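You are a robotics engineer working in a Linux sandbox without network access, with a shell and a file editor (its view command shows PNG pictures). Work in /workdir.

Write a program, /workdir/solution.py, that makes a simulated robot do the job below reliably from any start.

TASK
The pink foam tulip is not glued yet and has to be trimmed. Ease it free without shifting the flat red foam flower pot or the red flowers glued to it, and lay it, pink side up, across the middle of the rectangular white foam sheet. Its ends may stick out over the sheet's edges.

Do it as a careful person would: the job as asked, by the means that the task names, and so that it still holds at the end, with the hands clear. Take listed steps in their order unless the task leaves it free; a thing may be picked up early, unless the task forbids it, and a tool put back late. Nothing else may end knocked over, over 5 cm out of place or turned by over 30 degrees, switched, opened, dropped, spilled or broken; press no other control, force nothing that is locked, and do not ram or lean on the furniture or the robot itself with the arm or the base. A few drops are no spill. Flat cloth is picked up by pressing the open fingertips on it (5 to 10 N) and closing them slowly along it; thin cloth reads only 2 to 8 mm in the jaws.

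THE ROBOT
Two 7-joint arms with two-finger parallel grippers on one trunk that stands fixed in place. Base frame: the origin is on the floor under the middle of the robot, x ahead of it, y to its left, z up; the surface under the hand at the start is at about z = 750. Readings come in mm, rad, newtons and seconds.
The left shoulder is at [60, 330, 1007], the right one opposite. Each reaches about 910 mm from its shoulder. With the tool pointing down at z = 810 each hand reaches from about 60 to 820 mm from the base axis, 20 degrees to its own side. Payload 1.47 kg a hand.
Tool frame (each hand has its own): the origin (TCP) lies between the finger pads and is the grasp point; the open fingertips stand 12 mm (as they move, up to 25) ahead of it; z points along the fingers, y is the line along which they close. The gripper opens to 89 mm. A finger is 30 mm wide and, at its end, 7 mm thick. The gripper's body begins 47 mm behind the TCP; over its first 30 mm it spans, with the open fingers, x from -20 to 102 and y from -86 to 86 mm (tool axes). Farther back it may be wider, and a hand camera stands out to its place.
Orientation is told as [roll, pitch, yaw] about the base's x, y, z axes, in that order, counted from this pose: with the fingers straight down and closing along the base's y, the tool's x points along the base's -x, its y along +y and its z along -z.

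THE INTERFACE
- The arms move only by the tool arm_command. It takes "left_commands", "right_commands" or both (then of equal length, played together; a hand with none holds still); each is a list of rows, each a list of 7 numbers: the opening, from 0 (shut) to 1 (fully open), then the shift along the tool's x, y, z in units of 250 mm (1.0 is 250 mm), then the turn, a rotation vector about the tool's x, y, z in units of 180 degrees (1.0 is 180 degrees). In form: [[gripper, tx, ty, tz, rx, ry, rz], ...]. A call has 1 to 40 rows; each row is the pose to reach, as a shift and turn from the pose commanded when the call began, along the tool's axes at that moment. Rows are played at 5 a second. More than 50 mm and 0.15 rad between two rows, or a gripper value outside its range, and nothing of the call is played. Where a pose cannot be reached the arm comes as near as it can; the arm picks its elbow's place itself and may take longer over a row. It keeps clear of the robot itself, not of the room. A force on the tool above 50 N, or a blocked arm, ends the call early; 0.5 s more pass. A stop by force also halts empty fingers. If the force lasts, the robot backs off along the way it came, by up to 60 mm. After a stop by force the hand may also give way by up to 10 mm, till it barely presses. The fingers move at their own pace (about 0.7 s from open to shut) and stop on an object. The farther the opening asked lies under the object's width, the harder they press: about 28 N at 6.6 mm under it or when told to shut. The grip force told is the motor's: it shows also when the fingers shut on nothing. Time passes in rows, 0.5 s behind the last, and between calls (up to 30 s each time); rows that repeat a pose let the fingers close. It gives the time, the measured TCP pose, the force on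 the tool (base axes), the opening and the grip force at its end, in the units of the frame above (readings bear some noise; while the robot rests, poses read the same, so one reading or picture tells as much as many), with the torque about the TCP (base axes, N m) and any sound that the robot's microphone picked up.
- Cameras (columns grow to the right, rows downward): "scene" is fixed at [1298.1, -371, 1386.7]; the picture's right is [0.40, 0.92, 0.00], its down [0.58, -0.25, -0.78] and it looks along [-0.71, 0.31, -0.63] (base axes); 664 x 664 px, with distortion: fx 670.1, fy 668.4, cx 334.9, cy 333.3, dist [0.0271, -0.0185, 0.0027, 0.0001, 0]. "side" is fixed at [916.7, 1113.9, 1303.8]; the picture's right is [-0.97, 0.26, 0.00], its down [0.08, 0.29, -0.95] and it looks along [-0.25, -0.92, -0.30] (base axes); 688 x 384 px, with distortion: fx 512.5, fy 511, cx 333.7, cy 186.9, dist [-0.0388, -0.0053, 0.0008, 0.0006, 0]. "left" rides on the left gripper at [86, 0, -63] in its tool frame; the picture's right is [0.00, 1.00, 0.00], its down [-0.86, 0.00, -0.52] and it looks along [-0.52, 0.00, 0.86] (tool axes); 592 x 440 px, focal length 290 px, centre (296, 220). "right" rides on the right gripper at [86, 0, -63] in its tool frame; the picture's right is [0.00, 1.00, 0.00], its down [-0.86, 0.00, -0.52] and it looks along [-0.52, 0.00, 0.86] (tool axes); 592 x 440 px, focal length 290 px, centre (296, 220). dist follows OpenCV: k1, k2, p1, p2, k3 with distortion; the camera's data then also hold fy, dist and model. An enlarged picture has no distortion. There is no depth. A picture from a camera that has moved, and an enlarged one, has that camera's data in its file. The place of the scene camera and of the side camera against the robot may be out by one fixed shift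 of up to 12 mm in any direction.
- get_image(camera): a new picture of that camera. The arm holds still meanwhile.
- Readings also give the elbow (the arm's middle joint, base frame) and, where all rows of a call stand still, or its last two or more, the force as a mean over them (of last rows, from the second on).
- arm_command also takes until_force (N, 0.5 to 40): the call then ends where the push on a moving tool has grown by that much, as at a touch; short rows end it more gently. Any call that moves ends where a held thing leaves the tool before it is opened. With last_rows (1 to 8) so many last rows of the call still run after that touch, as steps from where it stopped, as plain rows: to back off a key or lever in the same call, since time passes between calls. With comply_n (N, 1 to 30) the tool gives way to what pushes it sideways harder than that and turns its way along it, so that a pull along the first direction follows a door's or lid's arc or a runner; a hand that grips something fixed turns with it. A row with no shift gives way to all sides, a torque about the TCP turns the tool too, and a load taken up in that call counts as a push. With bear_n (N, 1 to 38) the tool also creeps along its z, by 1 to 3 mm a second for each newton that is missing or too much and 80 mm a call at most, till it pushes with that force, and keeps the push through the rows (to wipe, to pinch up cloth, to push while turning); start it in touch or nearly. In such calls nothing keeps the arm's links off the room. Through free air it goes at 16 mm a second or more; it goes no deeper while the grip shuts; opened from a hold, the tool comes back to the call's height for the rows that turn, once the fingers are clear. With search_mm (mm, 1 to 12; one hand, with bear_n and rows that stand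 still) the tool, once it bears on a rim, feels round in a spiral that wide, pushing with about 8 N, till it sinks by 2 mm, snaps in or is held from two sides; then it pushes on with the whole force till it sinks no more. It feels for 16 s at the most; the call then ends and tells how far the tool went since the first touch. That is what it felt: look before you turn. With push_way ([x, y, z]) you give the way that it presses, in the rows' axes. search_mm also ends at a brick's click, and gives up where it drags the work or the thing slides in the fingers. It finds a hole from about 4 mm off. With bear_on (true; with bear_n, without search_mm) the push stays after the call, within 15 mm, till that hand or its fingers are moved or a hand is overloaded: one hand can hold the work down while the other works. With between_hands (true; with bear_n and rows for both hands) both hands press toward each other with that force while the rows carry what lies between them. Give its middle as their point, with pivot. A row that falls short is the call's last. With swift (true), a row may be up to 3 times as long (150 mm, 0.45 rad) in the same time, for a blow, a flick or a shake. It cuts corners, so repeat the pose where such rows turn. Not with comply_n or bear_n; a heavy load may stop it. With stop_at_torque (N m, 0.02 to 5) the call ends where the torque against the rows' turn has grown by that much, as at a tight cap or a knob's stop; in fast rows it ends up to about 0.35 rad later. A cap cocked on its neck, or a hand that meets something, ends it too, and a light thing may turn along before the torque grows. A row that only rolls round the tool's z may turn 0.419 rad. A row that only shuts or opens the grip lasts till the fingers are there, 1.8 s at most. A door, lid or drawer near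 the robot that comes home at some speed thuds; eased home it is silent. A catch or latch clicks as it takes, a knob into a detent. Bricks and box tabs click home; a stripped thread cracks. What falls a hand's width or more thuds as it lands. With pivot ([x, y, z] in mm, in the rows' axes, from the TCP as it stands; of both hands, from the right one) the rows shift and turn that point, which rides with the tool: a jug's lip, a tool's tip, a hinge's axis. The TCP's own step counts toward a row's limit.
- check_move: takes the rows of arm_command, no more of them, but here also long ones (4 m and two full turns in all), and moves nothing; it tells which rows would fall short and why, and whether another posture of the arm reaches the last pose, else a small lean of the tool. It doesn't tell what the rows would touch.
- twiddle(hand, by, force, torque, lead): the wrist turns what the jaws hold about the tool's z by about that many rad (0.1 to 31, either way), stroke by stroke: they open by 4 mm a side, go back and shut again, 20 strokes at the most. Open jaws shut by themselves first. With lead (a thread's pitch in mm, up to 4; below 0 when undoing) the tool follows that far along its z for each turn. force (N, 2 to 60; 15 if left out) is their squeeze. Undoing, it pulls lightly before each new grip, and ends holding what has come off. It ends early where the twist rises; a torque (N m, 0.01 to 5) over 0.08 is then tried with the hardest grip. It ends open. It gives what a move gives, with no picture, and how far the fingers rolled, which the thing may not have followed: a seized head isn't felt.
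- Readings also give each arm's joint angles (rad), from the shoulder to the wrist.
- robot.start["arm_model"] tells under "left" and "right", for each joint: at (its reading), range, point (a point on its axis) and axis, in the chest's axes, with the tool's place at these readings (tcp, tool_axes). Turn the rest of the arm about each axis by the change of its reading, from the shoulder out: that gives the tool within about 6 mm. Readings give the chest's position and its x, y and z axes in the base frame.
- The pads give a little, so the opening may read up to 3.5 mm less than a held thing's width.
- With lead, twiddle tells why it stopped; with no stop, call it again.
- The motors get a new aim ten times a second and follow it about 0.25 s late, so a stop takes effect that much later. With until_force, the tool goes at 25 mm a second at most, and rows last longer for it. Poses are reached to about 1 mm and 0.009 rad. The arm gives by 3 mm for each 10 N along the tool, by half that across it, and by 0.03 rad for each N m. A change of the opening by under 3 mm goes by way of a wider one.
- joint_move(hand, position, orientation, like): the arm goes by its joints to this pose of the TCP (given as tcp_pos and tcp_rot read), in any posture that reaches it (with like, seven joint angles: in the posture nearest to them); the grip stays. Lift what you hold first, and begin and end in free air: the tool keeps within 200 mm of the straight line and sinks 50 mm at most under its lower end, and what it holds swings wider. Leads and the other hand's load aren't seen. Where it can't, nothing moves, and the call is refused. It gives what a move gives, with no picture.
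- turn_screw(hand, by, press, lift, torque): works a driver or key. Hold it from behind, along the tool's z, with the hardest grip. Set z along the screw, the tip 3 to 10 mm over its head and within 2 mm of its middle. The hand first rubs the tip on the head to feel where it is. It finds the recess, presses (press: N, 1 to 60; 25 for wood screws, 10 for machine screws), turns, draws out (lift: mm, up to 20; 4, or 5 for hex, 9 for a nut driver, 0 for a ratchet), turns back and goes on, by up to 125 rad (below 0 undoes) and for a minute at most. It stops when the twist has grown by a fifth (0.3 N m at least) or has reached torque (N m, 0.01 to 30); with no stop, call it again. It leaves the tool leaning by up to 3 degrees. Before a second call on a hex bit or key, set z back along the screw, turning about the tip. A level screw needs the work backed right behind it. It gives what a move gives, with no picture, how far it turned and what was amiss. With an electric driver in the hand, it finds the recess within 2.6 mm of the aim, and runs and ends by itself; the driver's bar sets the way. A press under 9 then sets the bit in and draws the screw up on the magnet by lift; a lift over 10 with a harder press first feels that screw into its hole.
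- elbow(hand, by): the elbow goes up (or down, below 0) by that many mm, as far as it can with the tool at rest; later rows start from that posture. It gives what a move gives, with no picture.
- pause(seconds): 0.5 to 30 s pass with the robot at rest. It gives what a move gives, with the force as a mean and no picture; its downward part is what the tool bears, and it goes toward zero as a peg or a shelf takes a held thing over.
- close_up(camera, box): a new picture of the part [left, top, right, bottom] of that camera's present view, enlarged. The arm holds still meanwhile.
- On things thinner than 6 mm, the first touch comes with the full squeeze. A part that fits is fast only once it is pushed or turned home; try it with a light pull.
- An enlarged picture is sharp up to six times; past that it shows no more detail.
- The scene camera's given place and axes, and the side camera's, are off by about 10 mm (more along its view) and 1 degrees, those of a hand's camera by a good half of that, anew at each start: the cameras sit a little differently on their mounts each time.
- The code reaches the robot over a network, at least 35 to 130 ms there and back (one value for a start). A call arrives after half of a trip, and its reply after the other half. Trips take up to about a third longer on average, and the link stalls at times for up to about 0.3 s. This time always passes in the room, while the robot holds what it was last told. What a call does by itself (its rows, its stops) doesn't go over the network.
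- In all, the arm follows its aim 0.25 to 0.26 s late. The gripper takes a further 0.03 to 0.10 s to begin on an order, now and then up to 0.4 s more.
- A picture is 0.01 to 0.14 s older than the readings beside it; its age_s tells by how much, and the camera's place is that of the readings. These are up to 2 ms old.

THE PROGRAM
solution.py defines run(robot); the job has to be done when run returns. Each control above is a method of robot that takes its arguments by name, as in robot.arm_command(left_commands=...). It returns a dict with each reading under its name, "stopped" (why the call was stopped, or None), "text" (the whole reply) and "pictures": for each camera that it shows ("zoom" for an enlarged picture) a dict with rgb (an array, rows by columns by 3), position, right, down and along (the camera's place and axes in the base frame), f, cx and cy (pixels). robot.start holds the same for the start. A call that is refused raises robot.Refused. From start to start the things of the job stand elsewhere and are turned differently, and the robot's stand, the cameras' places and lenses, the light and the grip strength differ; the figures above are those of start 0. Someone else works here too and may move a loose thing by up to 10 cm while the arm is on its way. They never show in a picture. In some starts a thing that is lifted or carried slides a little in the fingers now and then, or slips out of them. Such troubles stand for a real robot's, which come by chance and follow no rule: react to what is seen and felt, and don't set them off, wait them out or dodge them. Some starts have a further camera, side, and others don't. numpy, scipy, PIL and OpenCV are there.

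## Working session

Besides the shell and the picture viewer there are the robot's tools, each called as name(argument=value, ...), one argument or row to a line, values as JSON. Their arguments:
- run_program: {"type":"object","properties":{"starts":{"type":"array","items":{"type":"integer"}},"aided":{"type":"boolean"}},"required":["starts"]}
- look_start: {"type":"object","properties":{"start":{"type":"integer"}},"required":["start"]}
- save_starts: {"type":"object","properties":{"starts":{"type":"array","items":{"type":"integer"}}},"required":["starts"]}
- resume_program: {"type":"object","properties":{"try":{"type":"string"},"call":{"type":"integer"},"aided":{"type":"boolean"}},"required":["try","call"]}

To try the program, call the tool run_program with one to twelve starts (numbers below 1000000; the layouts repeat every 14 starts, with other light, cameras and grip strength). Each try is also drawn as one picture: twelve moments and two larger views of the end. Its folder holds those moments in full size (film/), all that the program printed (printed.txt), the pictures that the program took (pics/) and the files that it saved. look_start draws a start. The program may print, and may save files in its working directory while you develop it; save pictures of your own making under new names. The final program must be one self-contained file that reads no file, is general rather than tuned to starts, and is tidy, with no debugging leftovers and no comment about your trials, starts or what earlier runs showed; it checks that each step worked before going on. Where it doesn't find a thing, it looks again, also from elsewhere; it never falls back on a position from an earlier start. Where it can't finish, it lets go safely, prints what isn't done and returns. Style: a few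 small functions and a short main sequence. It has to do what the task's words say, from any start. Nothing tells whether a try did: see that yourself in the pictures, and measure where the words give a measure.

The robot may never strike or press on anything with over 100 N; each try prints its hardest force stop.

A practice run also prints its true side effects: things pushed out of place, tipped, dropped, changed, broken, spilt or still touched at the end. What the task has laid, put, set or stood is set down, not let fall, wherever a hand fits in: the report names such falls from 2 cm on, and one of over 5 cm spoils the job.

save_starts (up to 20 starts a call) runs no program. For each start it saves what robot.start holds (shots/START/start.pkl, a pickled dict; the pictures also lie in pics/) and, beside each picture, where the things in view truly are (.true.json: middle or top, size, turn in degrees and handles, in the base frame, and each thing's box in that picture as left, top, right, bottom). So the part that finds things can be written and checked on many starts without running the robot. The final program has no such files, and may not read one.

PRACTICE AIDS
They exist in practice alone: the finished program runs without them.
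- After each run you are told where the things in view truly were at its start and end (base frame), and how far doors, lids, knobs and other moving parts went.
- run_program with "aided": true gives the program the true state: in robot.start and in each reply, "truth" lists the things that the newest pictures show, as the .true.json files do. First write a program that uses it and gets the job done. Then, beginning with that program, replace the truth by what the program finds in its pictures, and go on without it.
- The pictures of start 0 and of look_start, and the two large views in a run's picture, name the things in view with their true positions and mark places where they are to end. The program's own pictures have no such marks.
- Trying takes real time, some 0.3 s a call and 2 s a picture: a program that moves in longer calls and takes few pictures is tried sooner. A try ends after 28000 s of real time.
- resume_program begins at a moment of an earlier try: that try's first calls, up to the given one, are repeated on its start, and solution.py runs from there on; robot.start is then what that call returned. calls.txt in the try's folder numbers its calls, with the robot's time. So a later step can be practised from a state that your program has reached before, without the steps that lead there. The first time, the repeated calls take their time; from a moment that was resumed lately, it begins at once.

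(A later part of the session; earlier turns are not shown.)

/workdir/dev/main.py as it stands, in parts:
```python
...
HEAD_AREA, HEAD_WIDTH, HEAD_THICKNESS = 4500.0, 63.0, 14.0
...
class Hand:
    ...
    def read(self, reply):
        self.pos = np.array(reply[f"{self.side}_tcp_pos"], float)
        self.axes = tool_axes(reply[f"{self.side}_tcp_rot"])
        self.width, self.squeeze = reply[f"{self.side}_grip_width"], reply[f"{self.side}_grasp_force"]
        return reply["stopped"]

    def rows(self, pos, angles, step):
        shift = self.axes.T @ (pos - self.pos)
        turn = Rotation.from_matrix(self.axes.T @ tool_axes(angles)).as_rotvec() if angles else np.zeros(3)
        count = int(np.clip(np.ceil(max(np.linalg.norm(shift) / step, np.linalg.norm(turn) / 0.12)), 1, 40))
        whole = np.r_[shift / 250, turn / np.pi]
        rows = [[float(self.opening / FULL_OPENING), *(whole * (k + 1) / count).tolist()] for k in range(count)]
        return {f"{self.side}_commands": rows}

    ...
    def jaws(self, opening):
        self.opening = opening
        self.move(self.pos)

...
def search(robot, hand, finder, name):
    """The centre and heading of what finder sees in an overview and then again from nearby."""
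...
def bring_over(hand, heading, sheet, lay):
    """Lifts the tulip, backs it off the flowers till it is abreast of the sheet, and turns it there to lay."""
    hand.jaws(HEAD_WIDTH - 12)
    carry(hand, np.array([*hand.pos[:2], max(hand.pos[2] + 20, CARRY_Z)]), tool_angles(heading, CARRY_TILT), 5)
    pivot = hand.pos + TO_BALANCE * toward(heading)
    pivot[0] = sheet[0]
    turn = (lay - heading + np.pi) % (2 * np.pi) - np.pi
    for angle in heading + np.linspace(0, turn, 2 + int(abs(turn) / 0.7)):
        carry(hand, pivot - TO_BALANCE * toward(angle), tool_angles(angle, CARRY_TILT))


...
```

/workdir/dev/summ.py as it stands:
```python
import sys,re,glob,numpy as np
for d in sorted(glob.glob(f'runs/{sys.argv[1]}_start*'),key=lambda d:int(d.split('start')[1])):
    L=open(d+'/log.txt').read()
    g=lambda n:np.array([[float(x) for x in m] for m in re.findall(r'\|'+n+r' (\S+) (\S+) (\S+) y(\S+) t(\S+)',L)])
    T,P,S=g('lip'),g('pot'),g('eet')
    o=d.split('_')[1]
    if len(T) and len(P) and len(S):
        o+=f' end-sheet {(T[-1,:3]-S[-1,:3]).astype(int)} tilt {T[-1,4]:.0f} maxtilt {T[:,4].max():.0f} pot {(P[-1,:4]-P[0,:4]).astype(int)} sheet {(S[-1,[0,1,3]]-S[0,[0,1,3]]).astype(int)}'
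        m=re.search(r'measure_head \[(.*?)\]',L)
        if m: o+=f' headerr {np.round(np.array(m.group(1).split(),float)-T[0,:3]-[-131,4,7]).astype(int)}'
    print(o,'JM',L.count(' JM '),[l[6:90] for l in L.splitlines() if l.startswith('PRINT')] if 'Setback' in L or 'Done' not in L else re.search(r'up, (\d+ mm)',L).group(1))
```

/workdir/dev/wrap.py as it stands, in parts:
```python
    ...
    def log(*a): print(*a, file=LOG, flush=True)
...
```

```bash
cd /workdir && python3 - <<'EOF'
import glob,re,numpy as np
R={}
for d in glob.glob('runs/00[89]_start*')+glob.glob('runs/01[5-7]_start*'):
    L=open(d+'/log.txt').read().splitlines()
    i=next(k for k,l in enumerate(L) if 'find_pot' in l)
    wf=lambda l:tuple(map(float,re.search(r' w (\S+) (\S+)',l).groups()))
    firm=wf(next(l for l in L if 'bring_over>carry' in l))
    shut=np.median([wf(l)[1] for l in L if ' w ' in l and wf(l)[0]<1])
    R[d.split('start')[1]]=(firm[1],firm[0],round(shut,1),wf(L[i-2]),wf(L[i-1]))
for k,v in sorted(R.items(),key=lambda kv:kv[1]): print(k,*v)
EOF
```

```text
20 17.4 62.4 16.8 (63.4, 5.5) (63.8, 2.5)
2 17.7 62.6 16.9 (63.0, 5.4) (63.4, 3.2)
30 17.8 62.4 16.9 (63.2, 7.5) (63.6, 3.9)
11 18.4 62.4 17.8 (63.1, 6.1) (63.9, 2.3)
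9 19.0 62.1 17.7 (62.9, 8.2) (63.8, 3.6)
10 19.3 62.5 17.9 (63.1, 8.4) (63.6, 4.0)
28 19.4 62.6 18.3 (62.9, 8.1) (63.5, 3.7)
23 19.6 62.2 18.1 (62.8, 10.0) (63.2, 4.7)
3 20.1 62.2 14.0 (63.3, 7.8) (63.3, 7.4)
14 20.1 62.2 18.3 (63.3, 7.2) (63.6, 4.0)
19 20.7 61.7 19.3 (62.9, 8.5) (63.9, 4.3)
4 22.4 60.6 21.5 (63.2, 7.3) (63.8, 4.7)
1 22.4 60.8 20.1 (62.7, 10.8) (63.5, 4.9)
32 22.5 60.8 22.8 (63.0, 10.6) (63.3, 6.9)
31 22.6 61.9 22.7 (62.6, 7.8) (63.2, 3.9)
27 22.6 62.0 22.6 (63.0, 9.9) (63.0, 10.1)
26 22.6 62.1 19.4 (63.5, 7.7) (62.9, 14.9)
7 22.7 60.2 22.3 (63.2, 9.6) (63.5, 2.6)
8 22.8 62.1 22.2 (62.6, 8.0) (63.2, 4.5)
29 23.3 59.9 22.9 (62.7, 9.7) (63.3, 4.5)
0 23.8 61.2 22.2 (63.3, 10.6) (64.1, 3.7)
21 23.9 59.3 19.5 (63.1, 7.9) (63.1, 4.4)
25 24.0 59.2 22.8 (62.9, 9.5) (63.2, 4.1)
22 24.1 61.3 22.2 (62.5, 9.9) (63.3, 4.5)
13 24.9 61.8 22.5 (62.6, 7.9) (63.3, 4.2)
6 25.0 61.5 22.7 (62.9, 10.6) (62.9, 6.0)
24 25.1 61.6 22.2 (62.6, 11.2) (63.2, 4.3)
40 25.3 62.1 22.4 (63.4, 7.8) (63.4, 2.2)
12 25.8 62.1 19.6 (62.9, 10.2) (63.1, 4.9)
16 26.3 61.9 20.2 (62.9, 8.3) (63.8, 4.7)
```

```bash
cd /workdir && for s in 26 27 32 40; do echo -n "$s: "; grep -e 'grip_head>jaws' -e 'draw_out>carry' -e 'bring_over>jaws' runs/017_start$s/log.txt | sed -e 's/.* w \([0-9.]*\) \([0-9.]*\) .*/\1:\2/' | tr '\n' ' '; echo; done; python3 dev/summ.py 017 | cut -c1-150
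```

```text
26: 82.3:0.0 66.5:0.0 63.5:7.7 62.9:14.9 63.9:3.1 63.9:3.5 63.9:3.3 63.9:3.0 63.9:3.3 63.9:3.0 63.9:2.9 63.9:3.5 63.9:3.1 62.1:22.5 
27: 82.2:0.0 66.0:0.1 63.0:9.9 63.0:10.1 63.5:3.3 63.5:3.7 63.5:4.0 63.5:3.7 63.5:3.5 63.5:4.1 63.5:3.7 63.5:3.5 63.5:3.1 62.0:23.1 
32: 82.1:0.1 65.9:0.0 63.0:10.6 63.3:6.9 63.5:3.6 63.5:3.1 63.5:3.6 63.5:3.4 63.5:3.3 63.5:4.0 63.5:3.3 63.5:3.9 63.5:3.7 60.8:23.0 
40: 
start21 end-sheet [-2  2 13] tilt 0 maxtilt 11 pot [0 0 0 0] sheet [0 0 0] headerr [ 3  1 -2] JM 3 5 mm
start22 end-sheet [-7 -7 13] tilt 0 maxtilt 12 pot [0 0 0 0] sheet [0 0 0] headerr [ 4  0 -1] JM 3 5 mm
start23 end-sheet [-16 -11  13] tilt 0 maxtilt 12 pot [0 0 0 0] sheet [0 0 0] headerr [ 4 -1  7] JM 3 11 mm
start24 end-sheet [-1 -5 13] tilt 0 maxtilt 12 pot [ 0 -1  0  0] sheet [0 0 0] headerr [4 1 4] JM 3 7 mm
start25 end-sheet [-11   3  13] tilt 0 maxtilt 15 pot [0 0 0 0] sheet [0 0 0] headerr [ 3 -1  8] JM 9 ['Setback: the tulip slipped out of the fingers.
start26 end-sheet [-15  -3  13] tilt 0 maxtilt 12 pot [0 0 0 0] sheet [0 0 0] headerr [3 0 8] JM 3 5 mm
start27 end-sheet [-6 -7 13] tilt 0 maxtilt 13 pot [0 0 0 0] sheet [0 1 0] headerr [3 0 4] JM 3 7 mm
start28 end-sheet [-14  -6  13] tilt 0 maxtilt 12 pot [ 1 -1  0  0] sheet [0 0 0] headerr [3 0 0] JM 3 3 mm
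start29 end-sheet [-10  -1  13] tilt 0 maxtilt 12 pot [0 0 0 0] sheet [0 0 0] headerr [ 4  0 12] JM 3 9 mm
start30 end-sheet [-15   4  13] tilt 0 maxtilt 12 pot [0 0 0 0] sheet [0 0 0] headerr [ 4  0 11] JM 5 ['Setback: the tulip slipped out of the fingers.
start31 end-sheet [-5 -6 13] tilt 0 maxtilt 12 pot [0 0 0 0] sheet [0 0 0] headerr [4 0 1] JM 3 2 mm
start32 end-sheet [-13  -1  13] tilt 0 maxtilt 12 pot [0 0 0 0] sheet [0 1 0] headerr [3 0 4] JM 3 4 mmgrep: runs/017_start40/log.txt: No such file or directory
```

```bash
cd /workdir && python3 - <<'EOF'
s=open('dev/main.py').read()
def rep(a,b):
    global s
    assert s.count(a)==1,a
    s=s.replace(a,b)
rep('    hand.jaws(HEAD_WIDTH - 12)\n','    hand.jaws(hand.opening - 3.2)  # firmer, but well short of denting the foam\n')
rep('/ 0.12)), 1, 40))','/ 0.12)), 3, 40))')
open('dev/main.py','w').write(s)
EOF
cat dev/main.py dev/wrap.py > solution.py; python3 -m py_compile solution.py
```

```text
(no output)
```

run_program(
  starts=[25,2,12,3,19,33,34,35],
  aided=true,
)

```text
start 25: the program ran to its end; ended at 103 s after 74 calls; force stops 0; side effects: none; picture: runs/018_start25/film.png
truly, at the start (base frame, mm): foam tulip middle [771.0, -45.0, 807.0], turned 90.0 degrees; small foam sheet middle [340.0, 212.0, 756.0], turned -15.0 degrees; foam flower pot middle [961.0, -84.0, 801.0], turned 90.0 degrees; foam flower middle [759.0, -96.0, 791.0], turned 90.0 degrees; foam flower middle [761.0, -174.0, 791.0], turned 90.0 degrees; foam flower middle [756.0, -17.0, 791.0], turned 90.0 degrees; foam offcut middle [629.0, 301.0, 819.0], turned 96.0 degrees; foam offcut middle [654.0, 278.0, 810.0], turned 144.0 degrees; foam flower middle [785.0, 34.0, 791.0], turned 90.0 degrees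; foam flower middle [804.0, -213.0, 791.0], turned 90.0 degrees; foam offcut middle [628.0, 183.0, 789.0], turned 2.0 degrees; foam offcut middle [672.0, 178.0, 823.0], turned 94.0 degrees; foam offcut middle [642.0, 367.0, 786.0], turned 65.0 degrees; foam offcut middle [681.0, 172.0, 806.0], turned 67.0 degrees; foam bar middle [681.0, 378.0, 795.0], turned 29.0 degrees; foam offcut middle [728.0, 307.0, 828.0], turned 121.0 degrees
truly, at the end (base frame, mm): foam tulip middle [328.0, 213.0, 769.0], turned 170.0 degrees; small foam sheet middle [340.0, 212.0, 756.0], turned -15.0 degrees; foam flower pot middle [961.0, -84.0, 801.0], turned 90.0 degrees; foam offcut middle [629.0, 301.0, 819.0], turned 96.0 degrees; scrap tub middle [340.0, -710.0, 785.0], turned 90.0 degrees; foam offcut middle [642.0, 367.0, 786.0], turned 65.0 degrees; foam offcut middle [654.0, 278.0, 810.0], turned 144.0 degrees; foam offcut middle [628.0, 183.0, 789.0], turned 2.0 degrees; wooden box lid middle [650.0, -476.0, 819.0], turned to -0.0 degrees (shut 0.0, open 100.0); foam bar middle [681.0, 378.0, 795.0], turned 29.0 degrees; foam scrap middle [690.0, 357.0, 793.0], turned 102.0 degrees; foam offcut middle [672.0, 178.0, 823.0], turned 94.0 degrees; foam sheet offcut middle [624.0, 531.0, 766.0], turned 102.0 degrees; foam offcut middle [728.0, 307.0, 828.0], turned 121.0 degrees; wooden box middle [650.0, -476.0, 781.0], turned 85.0 degrees; pencil middle [450.0, -790.0, 754.0], turned 96.0 degrees
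truly, parts that move: wooden box lid turns from 0 (shut) to 100 (open) degrees: -0 at the start, -0 to -0 on the way, -0 at the end
Done: the tulip lies pink side up, 6 mm from the sheet's middle.

start 2: the program ran to its end; ended at 252 s after 186 calls; force stops 0; side effects: none; picture: runs/018_start2/film.png
truly, at the start (base frame, mm): foam tulip middle [771.0, -145.0, 807.0], turned 90.0 degrees; small foam sheet middle [329.0, 223.0, 756.0], turned 171.0 degrees; foam flower pot middle [961.0, -183.0, 801.0], turned 90.0 degrees; foam flower middle [759.0, -195.0, 791.0], turned 90.0 degrees; foam flower middle [756.0, -117.0, 791.0], turned 90.0 degrees; foam offcut middle [629.0, 201.0, 819.0], turned 96.0 degrees; foam flower middle [761.0, -273.0, 791.0], turned 90.0 degrees; foam offcut middle [654.0, 179.0, 810.0], turned 144.0 degrees; foam offcut middle [642.0, 267.0, 786.0], turned 65.0 degrees; foam flower middle [785.0, -66.0, 791.0], turned 90.0 degrees; foam offcut middle [628.0, 83.0, 789.0], turned 3.0 degrees; foam offcut middle [672.0, 79.0, 823.0], turned 94.0 degrees; foam bar middle [681.0, 278.0, 795.0], turned 29.0 degrees; foam offcut middle [681.0, 72.0, 806.0], turned 67.0 degrees; foam offcut middle [728.0, 207.0, 828.0], turned 121.0 degrees; foam scrap middle [689.0, 257.0, 793.0], turned 102.0 degrees
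truly, at the end (base frame, mm): foam tulip middle [317.0, 224.0, 769.0], turned 180.0 degrees; small foam sheet middle [329.0, 223.0, 756.0], turned 171.0 degrees; foam flower pot middle [961.0, -183.0, 801.0], turned 90.0 degrees; pot of red poster paint middle [300.0, 660.0, 771.0], turned 90.0 degrees; foam offcut middle [629.0, 201.0, 819.0], turned 96.0 degrees; foam sheet offcut middle [624.0, 432.0, 766.0], turned 102.0 degrees; foam offcut middle [642.0, 267.0, 786.0], turned 65.0 degrees; wooden box lid middle [650.0, -576.0, 819.0], turned to -0.0 degrees (shut 0.0, open 100.0); unpainted foam flower head middle [469.0, 661.0, 759.0], turned 104.0 degrees; scrap tub middle [340.0, -810.0, 785.0], turned 90.0 degrees; foam bar middle [681.0, 278.0, 795.0], turned 29.0 degrees; foam offcut middle [654.0, 179.0, 810.0], turned 144.0 degrees; wooden box middle [650.0, -576.0, 781.0], turned 85.0 degrees; foam scrap middle [689.0, 257.0, 793.0], turned 102.0 degrees
truly, parts that move: wooden box lid turns from 0 (shut) to 100 (open) degrees: -0 at the start, -0 to -0 on the way, -0 at the end
Setback: the tulip slipped out of the fingers.
Setback: the tulip slipped out of the fingers.
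Setback: the tulip slipped out of the fingers.
Done: the tulip lies pink side up, 6 mm from the sheet's middle.

start 12: the program ran to its end; ended at 156 s after 116 calls; force stops 0; side effects: none; picture: runs/018_start12/film.png
truly, at the start (base frame, mm): foam tulip middle [821.0, -95.0, 807.0], turned 90.0 degrees; small foam sheet middle [372.0, 4.0, 756.0], turned -167.0 degrees; foam flower pot middle [1011.0, -133.0, 801.0], turned 90.0 degrees; foam flower middle [811.0, -223.0, 791.0], turned 90.0 degrees; foam flower middle [809.0, -145.0, 791.0], turned 90.0 degrees; foam flower middle [855.0, -263.0, 791.0], turned 90.0 degrees; foam offcut middle [679.0, 251.0, 819.0], turned 96.0 degrees; foam flower middle [806.0, -67.0, 791.0], turned 90.0 degrees; foam offcut middle [678.0, 133.0, 789.0], turned 3.0 degrees; wooden box lid middle [700.0, -526.0, 819.0], turned to -0.0 degrees (shut 0.0, open 100.0); foam offcut middle [722.0, 129.0, 823.0], turned 94.0 degrees; foam offcut middle [704.0, 229.0, 810.0], turned 144.0 degrees; foam offcut middle [731.0, 122.0, 806.0], turned 67.0 degrees; wooden box middle [700.0, -526.0, 781.0], turned 85.0 degrees; foam offcut middle [692.0, 317.0, 786.0], turned 65.0 degrees; foam flower middle [835.0, -16.0, 791.0], turned 90.0 degrees
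truly, at the end (base frame, mm): foam tulip middle [360.0, 1.0, 769.0], turned -157.0 degrees; small foam sheet middle [372.0, 4.0, 756.0], turned -167.0 degrees; foam flower pot middle [1011.0, -134.0, 801.0], turned 90.0 degrees; foam offcut middle [679.0, 251.0, 819.0], turned 96.0 degrees; foam offcut middle [678.0, 133.0, 789.0], turned 3.0 degrees; scrap tub middle [390.0, -760.0, 785.0], turned 90.0 degrees; foam offcut middle [722.0, 129.0, 823.0], turned 94.0 degrees; foam offcut middle [704.0, 229.0, 810.0], turned 144.0 degrees; foam offcut middle [731.0, 122.0, 806.0], turned 67.0 degrees; foam offcut middle [692.0, 317.0, 786.0], turned 65.0 degrees; wooden box lid middle [700.0, -526.0, 819.0], turned to -0.0 degrees (shut 0.0, open 100.0)
truly, parts that move: wooden box lid turns from 0 (shut) to 100 (open) degrees: -0 at the start, -0 to -0 on the way, -0 at the end
Setback: the tulip slipped out of the fingers.
Done: the tulip lies pink side up, 5 mm from the sheet's middle.

start 3: the program ran to its end; ended at 100 s after 72 calls; force stops 0; side effects: none; picture: runs/018_start3/film.png
truly, at the start (base frame, mm): foam tulip middle [771.0, -95.0, 807.0], turned 90.0 degrees; small foam sheet middle [345.0, -14.0, 756.0], turned -20.0 degrees; foam flower pot middle [961.0, -134.0, 801.0], turned 90.0 degrees; foam offcut middle [628.0, 133.0, 789.0], turned 2.0 degrees; foam offcut middle [629.0, 251.0, 819.0], turned 96.0 degrees; foam offcut middle [672.0, 128.0, 823.0], turned 94.0 degrees; foam offcut middle [654.0, 228.0, 810.0], turned 144.0 degrees; foam offcut middle [681.0, 122.0, 806.0], turned 67.0 degrees; foam offcut middle [642.0, 317.0, 786.0], turned 65.0 degrees
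truly, at the end (base frame, mm): foam tulip middle [331.0, -21.0, 769.0], turned 166.0 degrees; small foam sheet middle [346.0, -14.0, 756.0], turned -20.0 degrees; foam flower pot middle [961.0, -134.0, 801.0], turned 90.0 degrees; foam offcut middle [628.0, 133.0, 789.0], turned 2.0 degrees; foam offcut middle [629.0, 251.0, 819.0], turned 96.0 degrees; foam offcut middle [672.0, 128.0, 823.0], turned 94.0 degrees; scrap tub middle [340.0, -760.0, 785.0], turned 90.0 degrees; foam offcut middle [654.0, 228.0, 810.0], turned 144.0 degrees; foam offcut middle [681.0, 122.0, 806.0], turned 67.0 degrees; wooden box lid middle [650.0, -526.0, 819.0], turned to -0.0 degrees (shut 0.0, open 100.0); foam offcut middle [642.0, 317.0, 786.0], turned 65.0 degrees; wooden box middle [650.0, -526.0, 781.0], turned 85.0 degrees; foam offcut middle [728.0, 257.0, 828.0], turned 121.0 degrees; foam bar middle [681.0, 328.0, 795.0], turned 29.0 degrees
truly, parts that move: wooden box lid turns from 0 (shut) to 100 (open) degrees: -0 at the start, -0 to -0 on the way, -0 at the end
Done: the tulip lies pink side up, 11 mm from the sheet's middle.

start 19: the program ran to its end; ended at 149 s after 113 calls; force stops 0; side effects: none; picture: runs/018_start19/film.png
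truly, at the start (base frame, mm): foam tulip middle [771.0, -95.0, 807.0], turned 90.0 degrees; small foam sheet middle [364.0, 189.0, 756.0], turned 1.0 degrees; foam flower pot middle [961.0, -134.0, 801.0], turned 90.0 degrees; foam offcut middle [629.0, 251.0, 819.0], turned 96.0 degrees; foam offcut middle [628.0, 133.0, 789.0], turned 2.0 degrees; foam offcut middle [672.0, 128.0, 823.0], turned 94.0 degrees; foam offcut middle [654.0, 228.0, 810.0], turned 144.0 degrees; foam offcut middle [681.0, 122.0, 806.0], turned 67.0 degrees; foam flower middle [759.0, -146.0, 791.0], turned 90.0 degrees; foam flower middle [756.0, -67.0, 791.0], turned 90.0 degrees; foam flower middle [761.0, -224.0, 791.0], turned 90.0 degrees; foam offcut middle [642.0, 317.0, 786.0], turned 65.0 degrees
truly, at the end (base frame, mm): foam tulip middle [358.0, 181.0, 769.0], turned -173.0 degrees; small foam sheet middle [364.0, 188.0, 756.0], turned 1.0 degrees; foam flower pot middle [961.0, -134.0, 801.0], turned 90.0 degrees; foam offcut middle [629.0, 251.0, 819.0], turned 96.0 degrees; foam offcut middle [642.0, 317.0, 786.0], turned 65.0 degrees; foam offcut middle [654.0, 228.0, 810.0], turned 144.0 degrees; foam bar middle [681.0, 328.0, 795.0], turned 29.0 degrees; scrap tub middle [340.0, -760.0, 785.0], turned 90.0 degrees; foam scrap middle [690.0, 307.0, 793.0], turned 102.0 degrees; foam sheet offcut middle [624.0, 481.0, 766.0], turned 102.0 degrees; foam offcut middle [628.0, 133.0, 789.0], turned 2.0 degrees; wooden box lid middle [650.0, -526.0, 819.0], turned to -0.0 degrees (shut 0.0, open 100.0); foam offcut middle [672.0, 128.0, 823.0], turned 94.0 degrees; foam offcut middle [728.0, 257.0, 828.0], turned 121.0 degrees; foam offcut middle [681.0, 122.0, 806.0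], turned 67.0 degrees; foam offcut middle [730.0, 238.0, 806.0], turned 101.0 degrees
truly, parts that move: wooden box lid turns from 0 (shut) to 100 (open) degrees: -0 at the start, -0 to -0 on the way, -0 at the end
Setback: the tulip slipped out of the fingers.
Done: the tulip lies pink side up, 5 mm from the sheet's middle.

start 33: the program ran to its end; ended at 97 s after 73 calls; force stops 0; side effects: none; picture: runs/018_start33/film.png
truly, at the start (base frame, mm): foam tulip middle [771.0, -95.0, 807.0], turned 90.0 degrees; small foam sheet middle [364.0, 189.0, 756.0], turned 1.0 degrees; foam flower pot middle [961.0, -134.0, 801.0], turned 90.0 degrees; foam offcut middle [629.0, 251.0, 819.0], turned 96.0 degrees; foam flower middle [759.0, -146.0, 791.0], turned 90.0 degrees; foam offcut middle [654.0, 228.0, 810.0], turned 144.0 degrees; foam flower middle [756.0, -67.0, 791.0], turned 90.0 degrees; foam offcut middle [672.0, 128.0, 823.0], turned 94.0 degrees; foam offcut middle [628.0, 133.0, 789.0], turned 2.0 degrees; foam flower middle [761.0, -224.0, 791.0], turned 90.0 degrees; foam offcut middle [642.0, 317.0, 786.0], turned 65.0 degrees; foam offcut middle [681.0, 122.0, 806.0], turned 67.0 degrees; foam offcut middle [728.0, 257.0, 828.0], turned 121.0 degrees; foam bar middle [681.0, 328.0, 795.0], turned 29.0 degrees; foam scrap middle [690.0, 307.0, 793.0], turned 102.0 degrees; foam flower middle [785.0, -16.0, 791.0], turned 90.0 degrees
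truly, at the end (base frame, mm): foam tulip middle [354.0, 194.0, 769.0], turned -172.0 degrees; small foam sheet middle [364.0, 189.0, 756.0], turned 1.0 degrees; foam flower pot middle [961.0, -134.0, 801.0], turned 90.0 degrees; foam offcut middle [629.0, 251.0, 819.0], turned 96.0 degrees; foam offcut middle [642.0, 317.0, 786.0], turned 65.0 degrees; foam offcut middle [654.0, 228.0, 810.0], turned 144.0 degrees; foam bar middle [681.0, 328.0, 795.0], turned 29.0 degrees; scrap tub middle [340.0, -760.0, 785.0], turned 90.0 degrees; foam sheet offcut middle [624.0, 481.0, 766.0], turned 102.0 degrees; foam scrap middle [690.0, 307.0, 793.0], turned 102.0 degrees; foam offcut middle [628.0, 133.0, 789.0], turned 2.0 degrees; wooden box lid middle [650.0, -526.0, 819.0], turned to -0.0 degrees (shut 0.0, open 100.0); foam offcut middle [728.0, 257.0, 828.0], turned 121.0 degrees; foam offcut middle [672.0, 128.0, 823.0], turned 94.0 degrees; wooden box middle [650.0, -526.0, 781.0], turned 85.0 degrees; foam offcut middle [730.0, 238.0, 806.0], turned 101.0 degrees
truly, parts that move: wooden box lid turns from 0 (shut) to 100 (open) degrees: -0 at the start, -0 to -0 on the way, -0 at the end
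Done: the tulip lies pink side up, 10 mm from the sheet's middle.

start 34: the program ran to its end; ended at 103 s after 78 calls; force stops 0; side effects: none; picture: runs/018_start34/film.png
truly, at the start (base frame, mm): foam tulip middle [771.0, -45.0, 807.0], turned 90.0 degrees; small foam sheet middle [375.0, -47.0, 757.0], turned -57.0 degrees; foam flower pot middle [961.0, -83.0, 801.0], turned 90.0 degrees; foam offcut middle [628.0, 183.0, 789.0], turned 3.0 degrees; foam offcut middle [672.0, 179.0, 823.0], turned 94.0 degrees; foam offcut middle [629.0, 301.0, 819.0], turned 96.0 degrees; foam offcut middle [681.0, 172.0, 806.0], turned 67.0 degrees; foam offcut middle [654.0, 279.0, 810.0], turned 144.0 degrees; foam offcut middle [728.0, 307.0, 828.0], turned 121.0 degrees; foam offcut middle [642.0, 367.0, 786.0], turned 65.0 degrees; foam offcut middle [730.0, 288.0, 806.0], turned 101.0 degrees; foam flower middle [785.0, 34.0, 791.0], turned 90.0 degrees; foam scrap middle [689.0, 357.0, 793.0], turned 102.0 degrees; foam flower middle [756.0, -17.0, 791.0], turned 90.0 degrees; foam bar middle [681.0, 378.0, 795.0], turned 29.0 degrees; foam leaf middle [747.0, 117.0, 785.0], turned 126.0 degrees
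truly, at the end (base frame, mm): foam tulip middle [375.0, -57.0, 770.0], turned -148.0 degrees; small foam sheet middle [375.0, -47.0, 757.0], turned -57.0 degrees; foam flower pot middle [960.0, -82.0, 801.0], turned 90.0 degrees; foam offcut middle [628.0, 183.0, 789.0], turned 3.0 degrees; foam offcut middle [672.0, 179.0, 823.0], turned 94.0 degrees; scrap tub middle [340.0, -710.0, 785.0], turned 90.0 degrees; foam offcut middle [681.0, 172.0, 806.0], turned 67.0 degrees; foam offcut middle [629.0, 301.0, 819.0], turned 96.0 degrees; foam offcut middle [654.0, 279.0, 810.0], turned 144.0 degrees; foam flower middle [755.0, -17.0, 791.0], turned 90.0 degrees; wooden box lid middle [650.0, -476.0, 819.0], turned to -0.0 degrees (shut 0.0, open 100.0); foam flower middle [784.0, 34.0, 791.0], turned 90.0 degrees; foam flower middle [758.0, -95.0, 791.0], turned 90.0 degrees; foam leaf middle [747.0, 117.0, 785.0], turned 126.0 degrees; wooden box middle [650.0, -476.0, 781.0], turned 85.0 degrees; pencil middle [450.0, -790.0, 754.0], turned 96.0 degrees
truly, parts that move: wooden box lid turns from 0 (shut) to 100 (open) degrees: -0 at the start, -0 to -0 on the way, -0 at the end
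Done: the tulip lies pink side up, 13 mm from the sheet's middle.

start 35: the program ran to its end; ended at 98 s after 76 calls; force stops 0; side effects: none; picture: runs/018_start35/film.png
truly, at the start (base frame, mm): foam tulip middle [771.0, -145.0, 807.0], turned 90.0 degrees; small foam sheet middle [398.0, -21.0, 757.0], turned -42.0 degrees; foam flower pot middle [961.0, -183.0, 801.0], turned 90.0 degrees; foam flower middle [759.0, -195.0, 791.0], turned 90.0 degrees; foam offcut middle [628.0, 83.0, 789.0], turned 3.0 degrees; foam offcut middle [629.0, 201.0, 819.0], turned 96.0 degrees; foam offcut middle [672.0, 79.0, 823.0], turned 94.0 degrees; foam flower middle [761.0, -273.0, 791.0], turned 90.0 degrees; foam flower middle [756.0, -117.0, 791.0], turned 90.0 degrees; foam offcut middle [654.0, 179.0, 810.0], turned 144.0 degrees; foam offcut middle [681.0, 72.0, 806.0], turned 67.0 degrees; foam flower middle [785.0, -66.0, 791.0], turned 90.0 degrees; foam flower middle [805.0, -313.0, 791.0], turned 90.0 degrees; foam offcut middle [642.0, 267.0, 786.0], turned 65.0 degrees; foam offcut middle [728.0, 207.0, 828.0], turned 121.0 degrees
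truly, at the end (base frame, mm): foam tulip middle [395.0, -24.0, 770.0], turned 161.0 degrees; small foam sheet middle [398.0, -21.0, 757.0], turned -42.0 degrees; foam flower pot middle [960.0, -183.0, 801.0], turned 90.0 degrees; foam offcut middle [629.0, 201.0, 819.0], turned 96.0 degrees; foam offcut middle [628.0, 83.0, 789.0], turned 3.0 degrees; foam offcut middle [654.0, 179.0, 810.0], turned 144.0 degrees; foam offcut middle [672.0, 79.0, 823.0], turned 94.0 degrees; foam offcut middle [681.0, 72.0, 806.0], turned 67.0 degrees; foam offcut middle [642.0, 267.0, 786.0], turned 65.0 degrees; foam offcut middle [728.0, 207.0, 828.0], turned 121.0 degrees; foam bar middle [681.0, 278.0, 795.0], turned 29.0 degrees; foam scrap middle [689.0, 257.0, 793.0], turned 102.0 degrees; foam offcut middle [730.0, 188.0, 806.0], turned 101.0 degrees; wooden box lid middle [650.0, -576.0, 819.0], turned to -0.0 degrees (shut 0.0, open 100.0); foam offcut middle [742.0, 198.0, 790.0], turned 55.0 degrees; scrap tub middle [340.0, -810.0, 785.0], turned 90.0 degrees
truly, parts that move: wooden box lid turns from 0 (shut) to 100 (open) degrees: -0 at the start, -0 to -0 on the way, -0 at the end
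Done: the tulip lies pink side up, 3 mm from the sheet's middle.
```

```bash
cd /workdir && ls && wc -l dev/main.py && cat dev/main.py
```

```text
__pycache__
dev
pics
runs
shots
solution.py
start0
t.py
366 dev/main.py
"""Draw the pink foam tulip out of its flat pot and lay it across the middle of the white sheet.

The stem's end lies in the pot as in a pocket, and the pot slides at the least drag. So one hand holds the
head very lightly, raises it just off the red flowers and draws the stem out lengthwise before it lifts.
The other hand lends its camera for laying it down. Units: mm, rad and N in the base frame.
"""
import cv2
import numpy as np
from scipy.spatial.transform import Rotation

TABLE_Z = 750.0
SHEET_LENGTH, SHEET_WIDTH, SHEET_Z = 252.0, 192.0, TABLE_Z + 12.0
HEAD_AREA, HEAD_WIDTH, HEAD_THICKNESS = 4500.0, 63.0, 14.0
TO_BALANCE, TO_MIDDLE, TO_END = 80.0, 130.0, 305.0  # along the tulip, from the centre of its head
DRAW = 90.0  # frees the stem from the pot with room to spare
BITE = 11.0  # how far the fingertips reach down the sides of the head
HELD_HEIGHT = 23.0  # of the TCP over the underside of the held head
CARRY_Z, CARRY_TILT = TABLE_Z + 100, 0.2  # the stem's end stays clear of what lies under it, even if it sags
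FULL_OPENING, CLEAR_OPENING = 89.0, 82.0
CAMERA_PLACE, CAMERA_TILT = np.array([86.0, 0.0, -63.0]), 0.544
ELBOW_UP = [0.5, 0.0, 0.0, 2.0, 0.0, 1.3, 0.0]  # joint angles that keep the arms out of each other's way
UP = np.array([0.0, 0.0, 1.0])


class Setback(Exception):
    """A step did not work."""


def require(condition, trouble):
    if not condition:
        raise Setback(trouble)


def toward(angle):
    return np.array([np.cos(angle), np.sin(angle), 0.0])


def gap(a, b):
    return np.linalg.norm((a - b)[:2])


def tool_angles(heading, pitch):
    """Roll, pitch and yaw with the camera's side of the hand toward heading and raised by pitch."""
    return [0.0, float(pitch), float(heading % (2 * np.pi) - np.pi)]


def tool_axes(angles):
    return Rotation.from_euler("xyz", angles).as_matrix() @ np.diag([-1.0, 1.0, -1.0])


def tip_length(opening):
    """How far the fingertips stand ahead of the TCP: their links swing forward as they close."""
    return np.sqrt(55.0 ** 2 - (opening / 2 - 9.0) ** 2) - 30.0


class Hand:
    def __init__(self, robot, side):
        self.robot, self.side = robot, side
        self.outward = np.pi / 2 if side == "left" else -np.pi / 2
        self.shoulder = np.array(robot.start["arm_model"][side]["point"][0])
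        self.opening = FULL_OPENING
        self.read(robot.start)

    def read(self, reply):
        self.pos = np.array(reply[f"{self.side}_tcp_pos"], float)
        self.axes = tool_axes(reply[f"{self.side}_tcp_rot"])
        self.width, self.squeeze = reply[f"{self.side}_grip_width"], reply[f"{self.side}_grasp_force"]
        return reply["stopped"]

    def rows(self, pos, angles, step):
        shift = self.axes.T @ (pos - self.pos)
        turn = Rotation.from_matrix(self.axes.T @ tool_axes(angles)).as_rotvec() if angles else np.zeros(3)
        count = int(np.clip(np.ceil(max(np.linalg.norm(shift) / step, np.linalg.norm(turn) / 0.12)), 3, 40))
        whole = np.r_[shift / 250, turn / np.pi]
        rows = [[float(self.opening / FULL_OPENING), *(whole * (k + 1) / count).tolist()] for k in range(count)]
        return {f"{self.side}_commands": rows}

    def move(self, pos, angles=None, step=20.0, **guard):
        """Goes straight, step mm a row. Returns why it was stopped, or None."""
        return self.read(self.robot.arm_command(**self.rows(pos, angles, step), **guard))

    def jaws(self, opening):
        self.opening = opening
        self.move(self.pos)

    def holds(self):
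        return self.squeeze > 0.7 and abs(self.width - HEAD_WIDTH) < 8

    def travel(self, pos, angles, straight=True):
        """Goes through free air: straight if the arm can, else by its joints."""
        if not straight or "fall short" in self.robot.check_move(**self.rows(pos, angles, 35))["text"]:
            self.read(self.robot.joint_move(hand=self.side, position=pos.tolist(), orientation=angles, like=ELBOW_UP))
        else:
            self.move(pos, angles, 35)
        require(np.linalg.norm(self.pos - pos) < 10, f"the {self.side} hand did not get where it was sent")

    def stand_aside(self):
        place = np.array([340.0, 0.0, TABLE_Z + 330]) + 520 * toward(self.outward)
        self.travel(place, tool_angles(-self.outward, 0.5), straight=False)

    def look(self, point, heading, height, back=0.0):
        """A picture of point from height above it and back short of it along heading."""
        angles = tool_angles(heading, CAMERA_TILT + np.arctan2(back, height) / 2)
        self.travel(point + height * UP - back * toward(heading) - tool_axes(angles) @ CAMERA_PLACE, angles)
        return picture(self.robot, self.side)

    def bearing(self, point):
        return np.arctan2(point[1] - self.shoulder[1], point[0] - self.shoulder[0])


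# Seeing

def picture(robot, camera):
    return robot.get_image(camera=camera)["pictures"][camera]


def plan_view(pic, centre, half, res):
    """The picture redrawn on the level plane through centre: columns x, rows y, NaN where it shows nothing."""
    ticks = np.arange(-half, half + res / 2, res)
    rays = np.dstack([*np.meshgrid(ticks, ticks), np.zeros((len(ticks),) * 2)]) + centre - pic["position"]
    depth = np.maximum(rays @ pic["along"], 1.0)
    x, y = rays @ pic["right"] / depth, rays @ pic["down"] / depth
    k1, k2 = pic.get("dist", (0, 0))[:2]
    r2 = np.minimum(x * x + y * y, 1.0)
    bend = 1 + k1 * r2 + k2 * r2 * r2
    u, v = pic["cx"] + pic["f"] * x * bend, pic["cy"] + pic.get("fy", pic["f"]) * y * bend
    return cv2.remap(np.float32(pic["rgb"]), np.float32(u), np.float32(v), cv2.INTER_LINEAR, borderValue=(np.nan,) * 3)


def colour_cast(pic):
    """The tint of the picture's white and grey parts, the brightest counting most."""
    pixels = np.float64(pic["rgb"]).reshape(-1, 3)
    low, high = pixels.min(axis=1), pixels.max(axis=1)
    tint = np.linalg.norm(pixels[(low > 0.65 * high) & (high < 250)], axis=0) + 100
    return tint / tint[0]


def is_pink(r, g, b):
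    return (r > 40) & (g < 0.7 * r) & (b > 0.44 * r) & (b < r) & (b - g > 0.06 * r)


def is_red(r, g, b):
    return (r > 40) & (g < 0.44 * r) & (b < 0.44 * r)


def patches(pic, centre, half, colour):
    """The solid patches of a colour within half of centre, each as its area and its points x + iy."""
    res = half / 300
    view = cv2.blur(np.nan_to_num(plan_view(pic, centre, half, res)), (3, 3)) / colour_cast(pic)
    disc = cv2.getStructuringElement(cv2.MORPH_ELLIPSE, (int(5 / res) | 1,) * 2)
    mask = cv2.morphologyEx(np.uint8(colour(*cv2.split(view))), cv2.MORPH_OPEN, disc)
    for outline in cv2.findContours(mask, cv2.RETR_EXTERNAL, cv2.CHAIN_APPROX_SIMPLE)[0]:
        rows, cols = np.nonzero(cv2.drawContours(np.zeros_like(mask), [outline], 0, 1, -1))
        yield len(rows) * res * res, centre[0] - half + cols * res + 1j * (centre[1] - half + rows * res)


def find_head(pic, near, half):
    """The pink head's centre on near's level, the heading of its stem and its area there; or None."""
    plump = [(area, points) for area, points in patches(pic, near, half, is_pink) if points.var() < 0.24 * area]
    area, points = min(plump, key=lambda patch: abs(np.log(patch[0] / HEAD_AREA)), default=(0, None))
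    if not 0.45 < area / HEAD_AREA < 2.0:
        return None
    centre = points.mean()
    heading = np.angle(np.mean((points - centre) ** 2)) / 2
    local = (points - centre) * np.exp(-1j * heading)
    if np.mean(local.real * local.imag ** 2) > 0:  # the head narrows toward its stem
        heading -= np.copysign(np.pi, heading)
    return np.array([centre.real, centre.imag, near[2]]), heading, area


def find_pot(robot, near):
    """The centre of the largest red patch round near, as the fixed camera sees it."""
    area, points = max(patches(picture(robot, "scene"), near, 220, is_red), key=lambda p: p[0], default=(0, None))
    require(area > 2 * HEAD_AREA, "the pot is not in view")
    return np.array([points.real.mean(), points.imag.mean(), near[2]])


def find_sheet(pic, near, half):
    """The centre and the heading of a rectangle of the sheet's size that is whiter than all round it; or None."""
    res, near = half / 150, np.array([near[0], near[1], SHEET_Z])
    white = np.log(plan_view(pic, near, half, res).min(axis=2) + 15)
    gy, gx = np.nan_to_num(np.gradient(cv2.GaussianBlur(white, (0, 0), 4 / res), res))
    norm = np.hypot(np.hypot(gx, gy), 0.03)
    # Summed over a rectangle, this gives the length of its outline along which the inside is the whiter side.
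    inflow = -(np.gradient(gx / norm, axis=1) + np.gradient(gy / norm, axis=0)) * res
    ticks = np.arange(-int(170 / res), int(170 / res) + 1) * res
    best, found = 0.63 * 2 * (SHEET_LENGTH + SHEET_WIDTH), None
    for heading in np.radians(np.arange(0, 180, 2)):
        local = (ticks + 1j * ticks[:, None]) * np.exp(-1j * heading)
        inside = np.minimum(SHEET_LENGTH / 2 - abs(local.real), SHEET_WIDTH / 2 - abs(local.imag))
        outline = cv2.filter2D(inflow, -1, np.clip(inside / res + 0.5, 0, 1), borderType=cv2.BORDER_CONSTANT)
        _, length, _, (col, row) = cv2.minMaxLoc(outline)
        if length > best:
            best, found = length, (near + [col * res - half, row * res - half, 0], heading)
    return found


def overviews(robot, hand):
    """Pictures of the table: by the fixed cameras, then from several places above it."""
    for camera in ("scene", "side"):
        if camera in robot.start["pictures"]:
            yield picture(robot, camera)
    for x, out in ((420, 100), (620, 100), (400, -120), (560, -80), (480, 330)):
        point = np.array([x, 0.0, TABLE_Z]) + out * toward(hand.outward)
        yield hand.look(point, hand.bearing(point), 420)


def search(robot, hand, finder, name):
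    """The centre and heading of what finder sees in an overview and then again from nearby."""
    for pic in overviews(robot, hand):
        rough = finder(pic, np.array([550.0, 0.0, TABLE_Z + 50]), 600)
        found = rough and finder(hand.look(rough[0], hand.bearing(rough[0]), 380, 130), rough[0], 330)
        if found:
            return found[:2]
    raise Setback(f"the {name} was not found")


def measure_head(hand, rough):
    """The head's centre and heading from straight above. Two views a quarter turn apart cancel the camera's offset."""
    centre, bearing, seen = rough, hand.bearing(rough), []
    for turn, height in ((np.pi / 4, 280), (np.pi / 4, 200), (-np.pi / 4, 200)):
        pic = hand.look(centre, bearing + turn, height)
        found = find_head(pic, centre, 0.8 * height)
        require(found, "the tulip is not where it was seen")
        flat, heading, area = found
        centre = pic["position"] + (flat - pic["position"]) * np.sqrt(HEAD_AREA / area)
        seen.append(centre)
    require(gap(seen[1], seen[2]) < 30, "the tulip moved while it was measured")
    return (seen[1] + seen[2]) / 2 + np.cross(UP, seen[1] - seen[2]) / 2, heading


# Handling

def feel_top(hand, point, heading):
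    """The height of the surface near point, by a light touch of the shut fingers."""
    hand.jaws(0.0)
    hand.travel(point + (tip_length(0) + 35) * UP, tool_angles(heading, 0))
    touched = any(hand.move(hand.pos - 22 * UP, step=0.8, until_force=2.5) for _ in range(3))
    top = hand.pos[2] - tip_length(0)
    hand.move(hand.pos + 20 * UP, step=4)
    require(touched, "the fingers did not meet the tulip")
    return top


def grip_head(hand, top, heading):
    """Takes the head by its sides, so lightly that the stem cannot press on anything."""
    hand.jaws(CLEAR_OPENING)
    hand.travel(top + 60 * UP, tool_angles(heading, 0))
    found = find_head(picture(hand.robot, hand.side), top, 100)
    require(found and gap(found[0], top) < 25, "the tulip is not under the hand")
    beside = top + (tip_length(CLEAR_OPENING) - BITE) * UP
    blocked = hand.move(beside, tool_angles(heading, 0), step=2, until_force=3)
    require(hand.pos[2] - beside[2] < BITE / 2, "the fingers found no room beside the head")
    hand.move(hand.pos + (tip_length(HEAD_WIDTH) - tip_length(CLEAR_OPENING) + 1.5 * bool(blocked)) * UP, step=3)
    hand.jaws(HEAD_WIDTH + 3)
    hand.jaws(HEAD_WIDTH - 3)
    require(hand.holds(), "the fingers closed on nothing")
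    hand.jaws(hand.width - 1.0)


def carry(hand, pos, angles, step=18.0):
    stopped = hand.move(pos, angles, step)
    if stopped and "held thing" in stopped and hand.holds():  # it only slid a little
        stopped = hand.move(pos, angles, step)
    require(hand.holds(), "the tulip slipped out of the fingers")
    require(not stopped and np.linalg.norm(hand.pos - pos) < 10, "the hand was held up on its way")


def draw_out(robot, hand, heading, distance):
    """Raises the head about the stem's end, which only just leaves its bed, and draws while the pot stays still."""
    near = hand.pos + (TO_END + DRAW - distance) * toward(heading)
    pot = find_pot(robot, near)
    origin = hand.pos
    for drawn in np.linspace(0, distance, 2 + int(distance / 12)):
        rise = 4 + drawn / 12
        carry(hand, origin + rise * UP - drawn * toward(heading), tool_angles(heading, (1.5 - rise) / TO_END), step=3)
        require(gap(find_pot(robot, near), pot) < 4, "the pot began to follow the tulip")


def bring_over(hand, heading, sheet, lay):
    """Lifts the tulip, backs it off the flowers till it is abreast of the sheet, and turns it there to lay."""
    hand.jaws(hand.opening - 3.2)  # firmer, but well short of denting the foam
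    carry(hand, np.array([*hand.pos[:2], max(hand.pos[2] + 20, CARRY_Z)]), tool_angles(heading, CARRY_TILT), 5)
    pivot = hand.pos + TO_BALANCE * toward(heading)
    pivot[0] = sheet[0]
    turn = (lay - heading + np.pi) % (2 * np.pi) - np.pi
    for angle in heading + np.linspace(0, turn, 2 + int(abs(turn) / 0.7)):
        carry(hand, pivot - TO_BALANCE * toward(angle), tool_angles(angle, CARRY_TILT))


def lay_heading(hand, sheet_heading):
    """Along the table with the stem away from the hand's side, and as square to the sheet as that allows."""
    return -hand.outward + np.clip((sheet_heading + np.pi / 4) % (np.pi / 2) - np.pi / 4, -0.45, 0.45)


def view_sheet(watcher, sheet):
    """The sheet's present centre and heading by the free hand's camera, and the picture."""
    for height, back in ((360, 130), (460, 200)):
        pic = watcher.look(sheet, -watcher.outward, height, back)
        found = find_sheet(pic, sheet, 330)
        if found:
            return (*found, pic)
    raise Setback("the sheet is not where it was seen")


def centre_over(hand, watcher, sheet, sheet_heading):
    """Brings the tulip level and just above the sheet's middle, following the sheet if that is moved."""
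    for _ in range(5):
        lay, aimed_at = lay_heading(hand, sheet_heading), sheet
        goal = sheet - TO_MIDDLE * toward(lay) + HELD_HEIGHT * UP
        carry(hand, np.array([*goal[:2], CARRY_Z]), tool_angles(lay, CARRY_TILT))
        sheet, sheet_heading, _ = view_sheet(watcher, sheet)
        if gap(sheet, aimed_at) < 5:
            carry(hand, goal + 12 * UP, tool_angles(lay, 0), step=6)
            return sheet
    raise Setback("the sheet does not stay in one place")


def set_down(hand, floor):
    """Lowers what is held till it rests, on floor at the lowest; then opens gently and rises clear."""
    if hand.holds():
        hand.move(np.array([*hand.pos[:2], floor + HELD_HEIGHT]), step=1.5, until_force=3)
        hand.jaws(hand.width + 4)
    hand.jaws(CLEAR_OPENING)
    hand.move(np.array([*hand.pos[:2], max(hand.pos[2], TABLE_Z + 230)]))
    hand.jaws(FULL_OPENING)


def check_laid(watcher, sheet):
    sheet, _, pic = view_sheet(watcher, sheet)
    found = find_head(pic, sheet + HEAD_THICKNESS * UP, 300)
    require(found, "the tulip's pink side does not show on the sheet")
    off = gap(found[0] + TO_MIDDLE * toward(found[1]), sheet)
    require(off < 25, f"the tulip lies {off:.0f} mm off the sheet's middle")
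    return off


def run(robot):
    hand, watcher = Hand(robot, "right"), Hand(robot, "left")
    potted_at, sight_error = None, 0.0
    for _ in range(8):
        try:
            hand.stand_aside()
            watcher.stand_aside()
            sheet, sheet_heading = search(robot, hand, find_sheet, "white sheet")
            head, _ = search(robot, hand, find_head, "pink tulip")
            if potted_at is None and gap(head, watcher.shoulder) + 60 < gap(head, hand.shoulder):
                hand.stand_aside()
                hand, watcher = watcher, hand
            head, heading = measure_head(hand, head)
            if potted_at is None:  # only on the red flowers does the head lie firmly enough to be touched
                sight_error = feel_top(hand, head, heading) - head[2]
            grip_head(hand, head + sight_error * UP, heading)
            potted_at = head if potted_at is None else potted_at
            if gap(head, potted_at) < DRAW:
                draw_out(robot, hand, heading, DRAW - gap(head, potted_at))
            bring_over(hand, heading, sheet, lay_heading(hand, sheet_heading))
            sheet = centre_over(hand, watcher, sheet, sheet_heading)
            set_down(hand, SHEET_Z)
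            hand.stand_aside()
            print(f"Done: the tulip lies pink side up, {check_laid(watcher, sheet):.0f} mm from the sheet's middle.")
            return
        except (Setback, robot.Refused) as trouble:
            print(f"Setback: {trouble}.")
            set_down(hand, TABLE_Z)
    print("Not done: the tulip does not lie across the middle of the sheet.")
```

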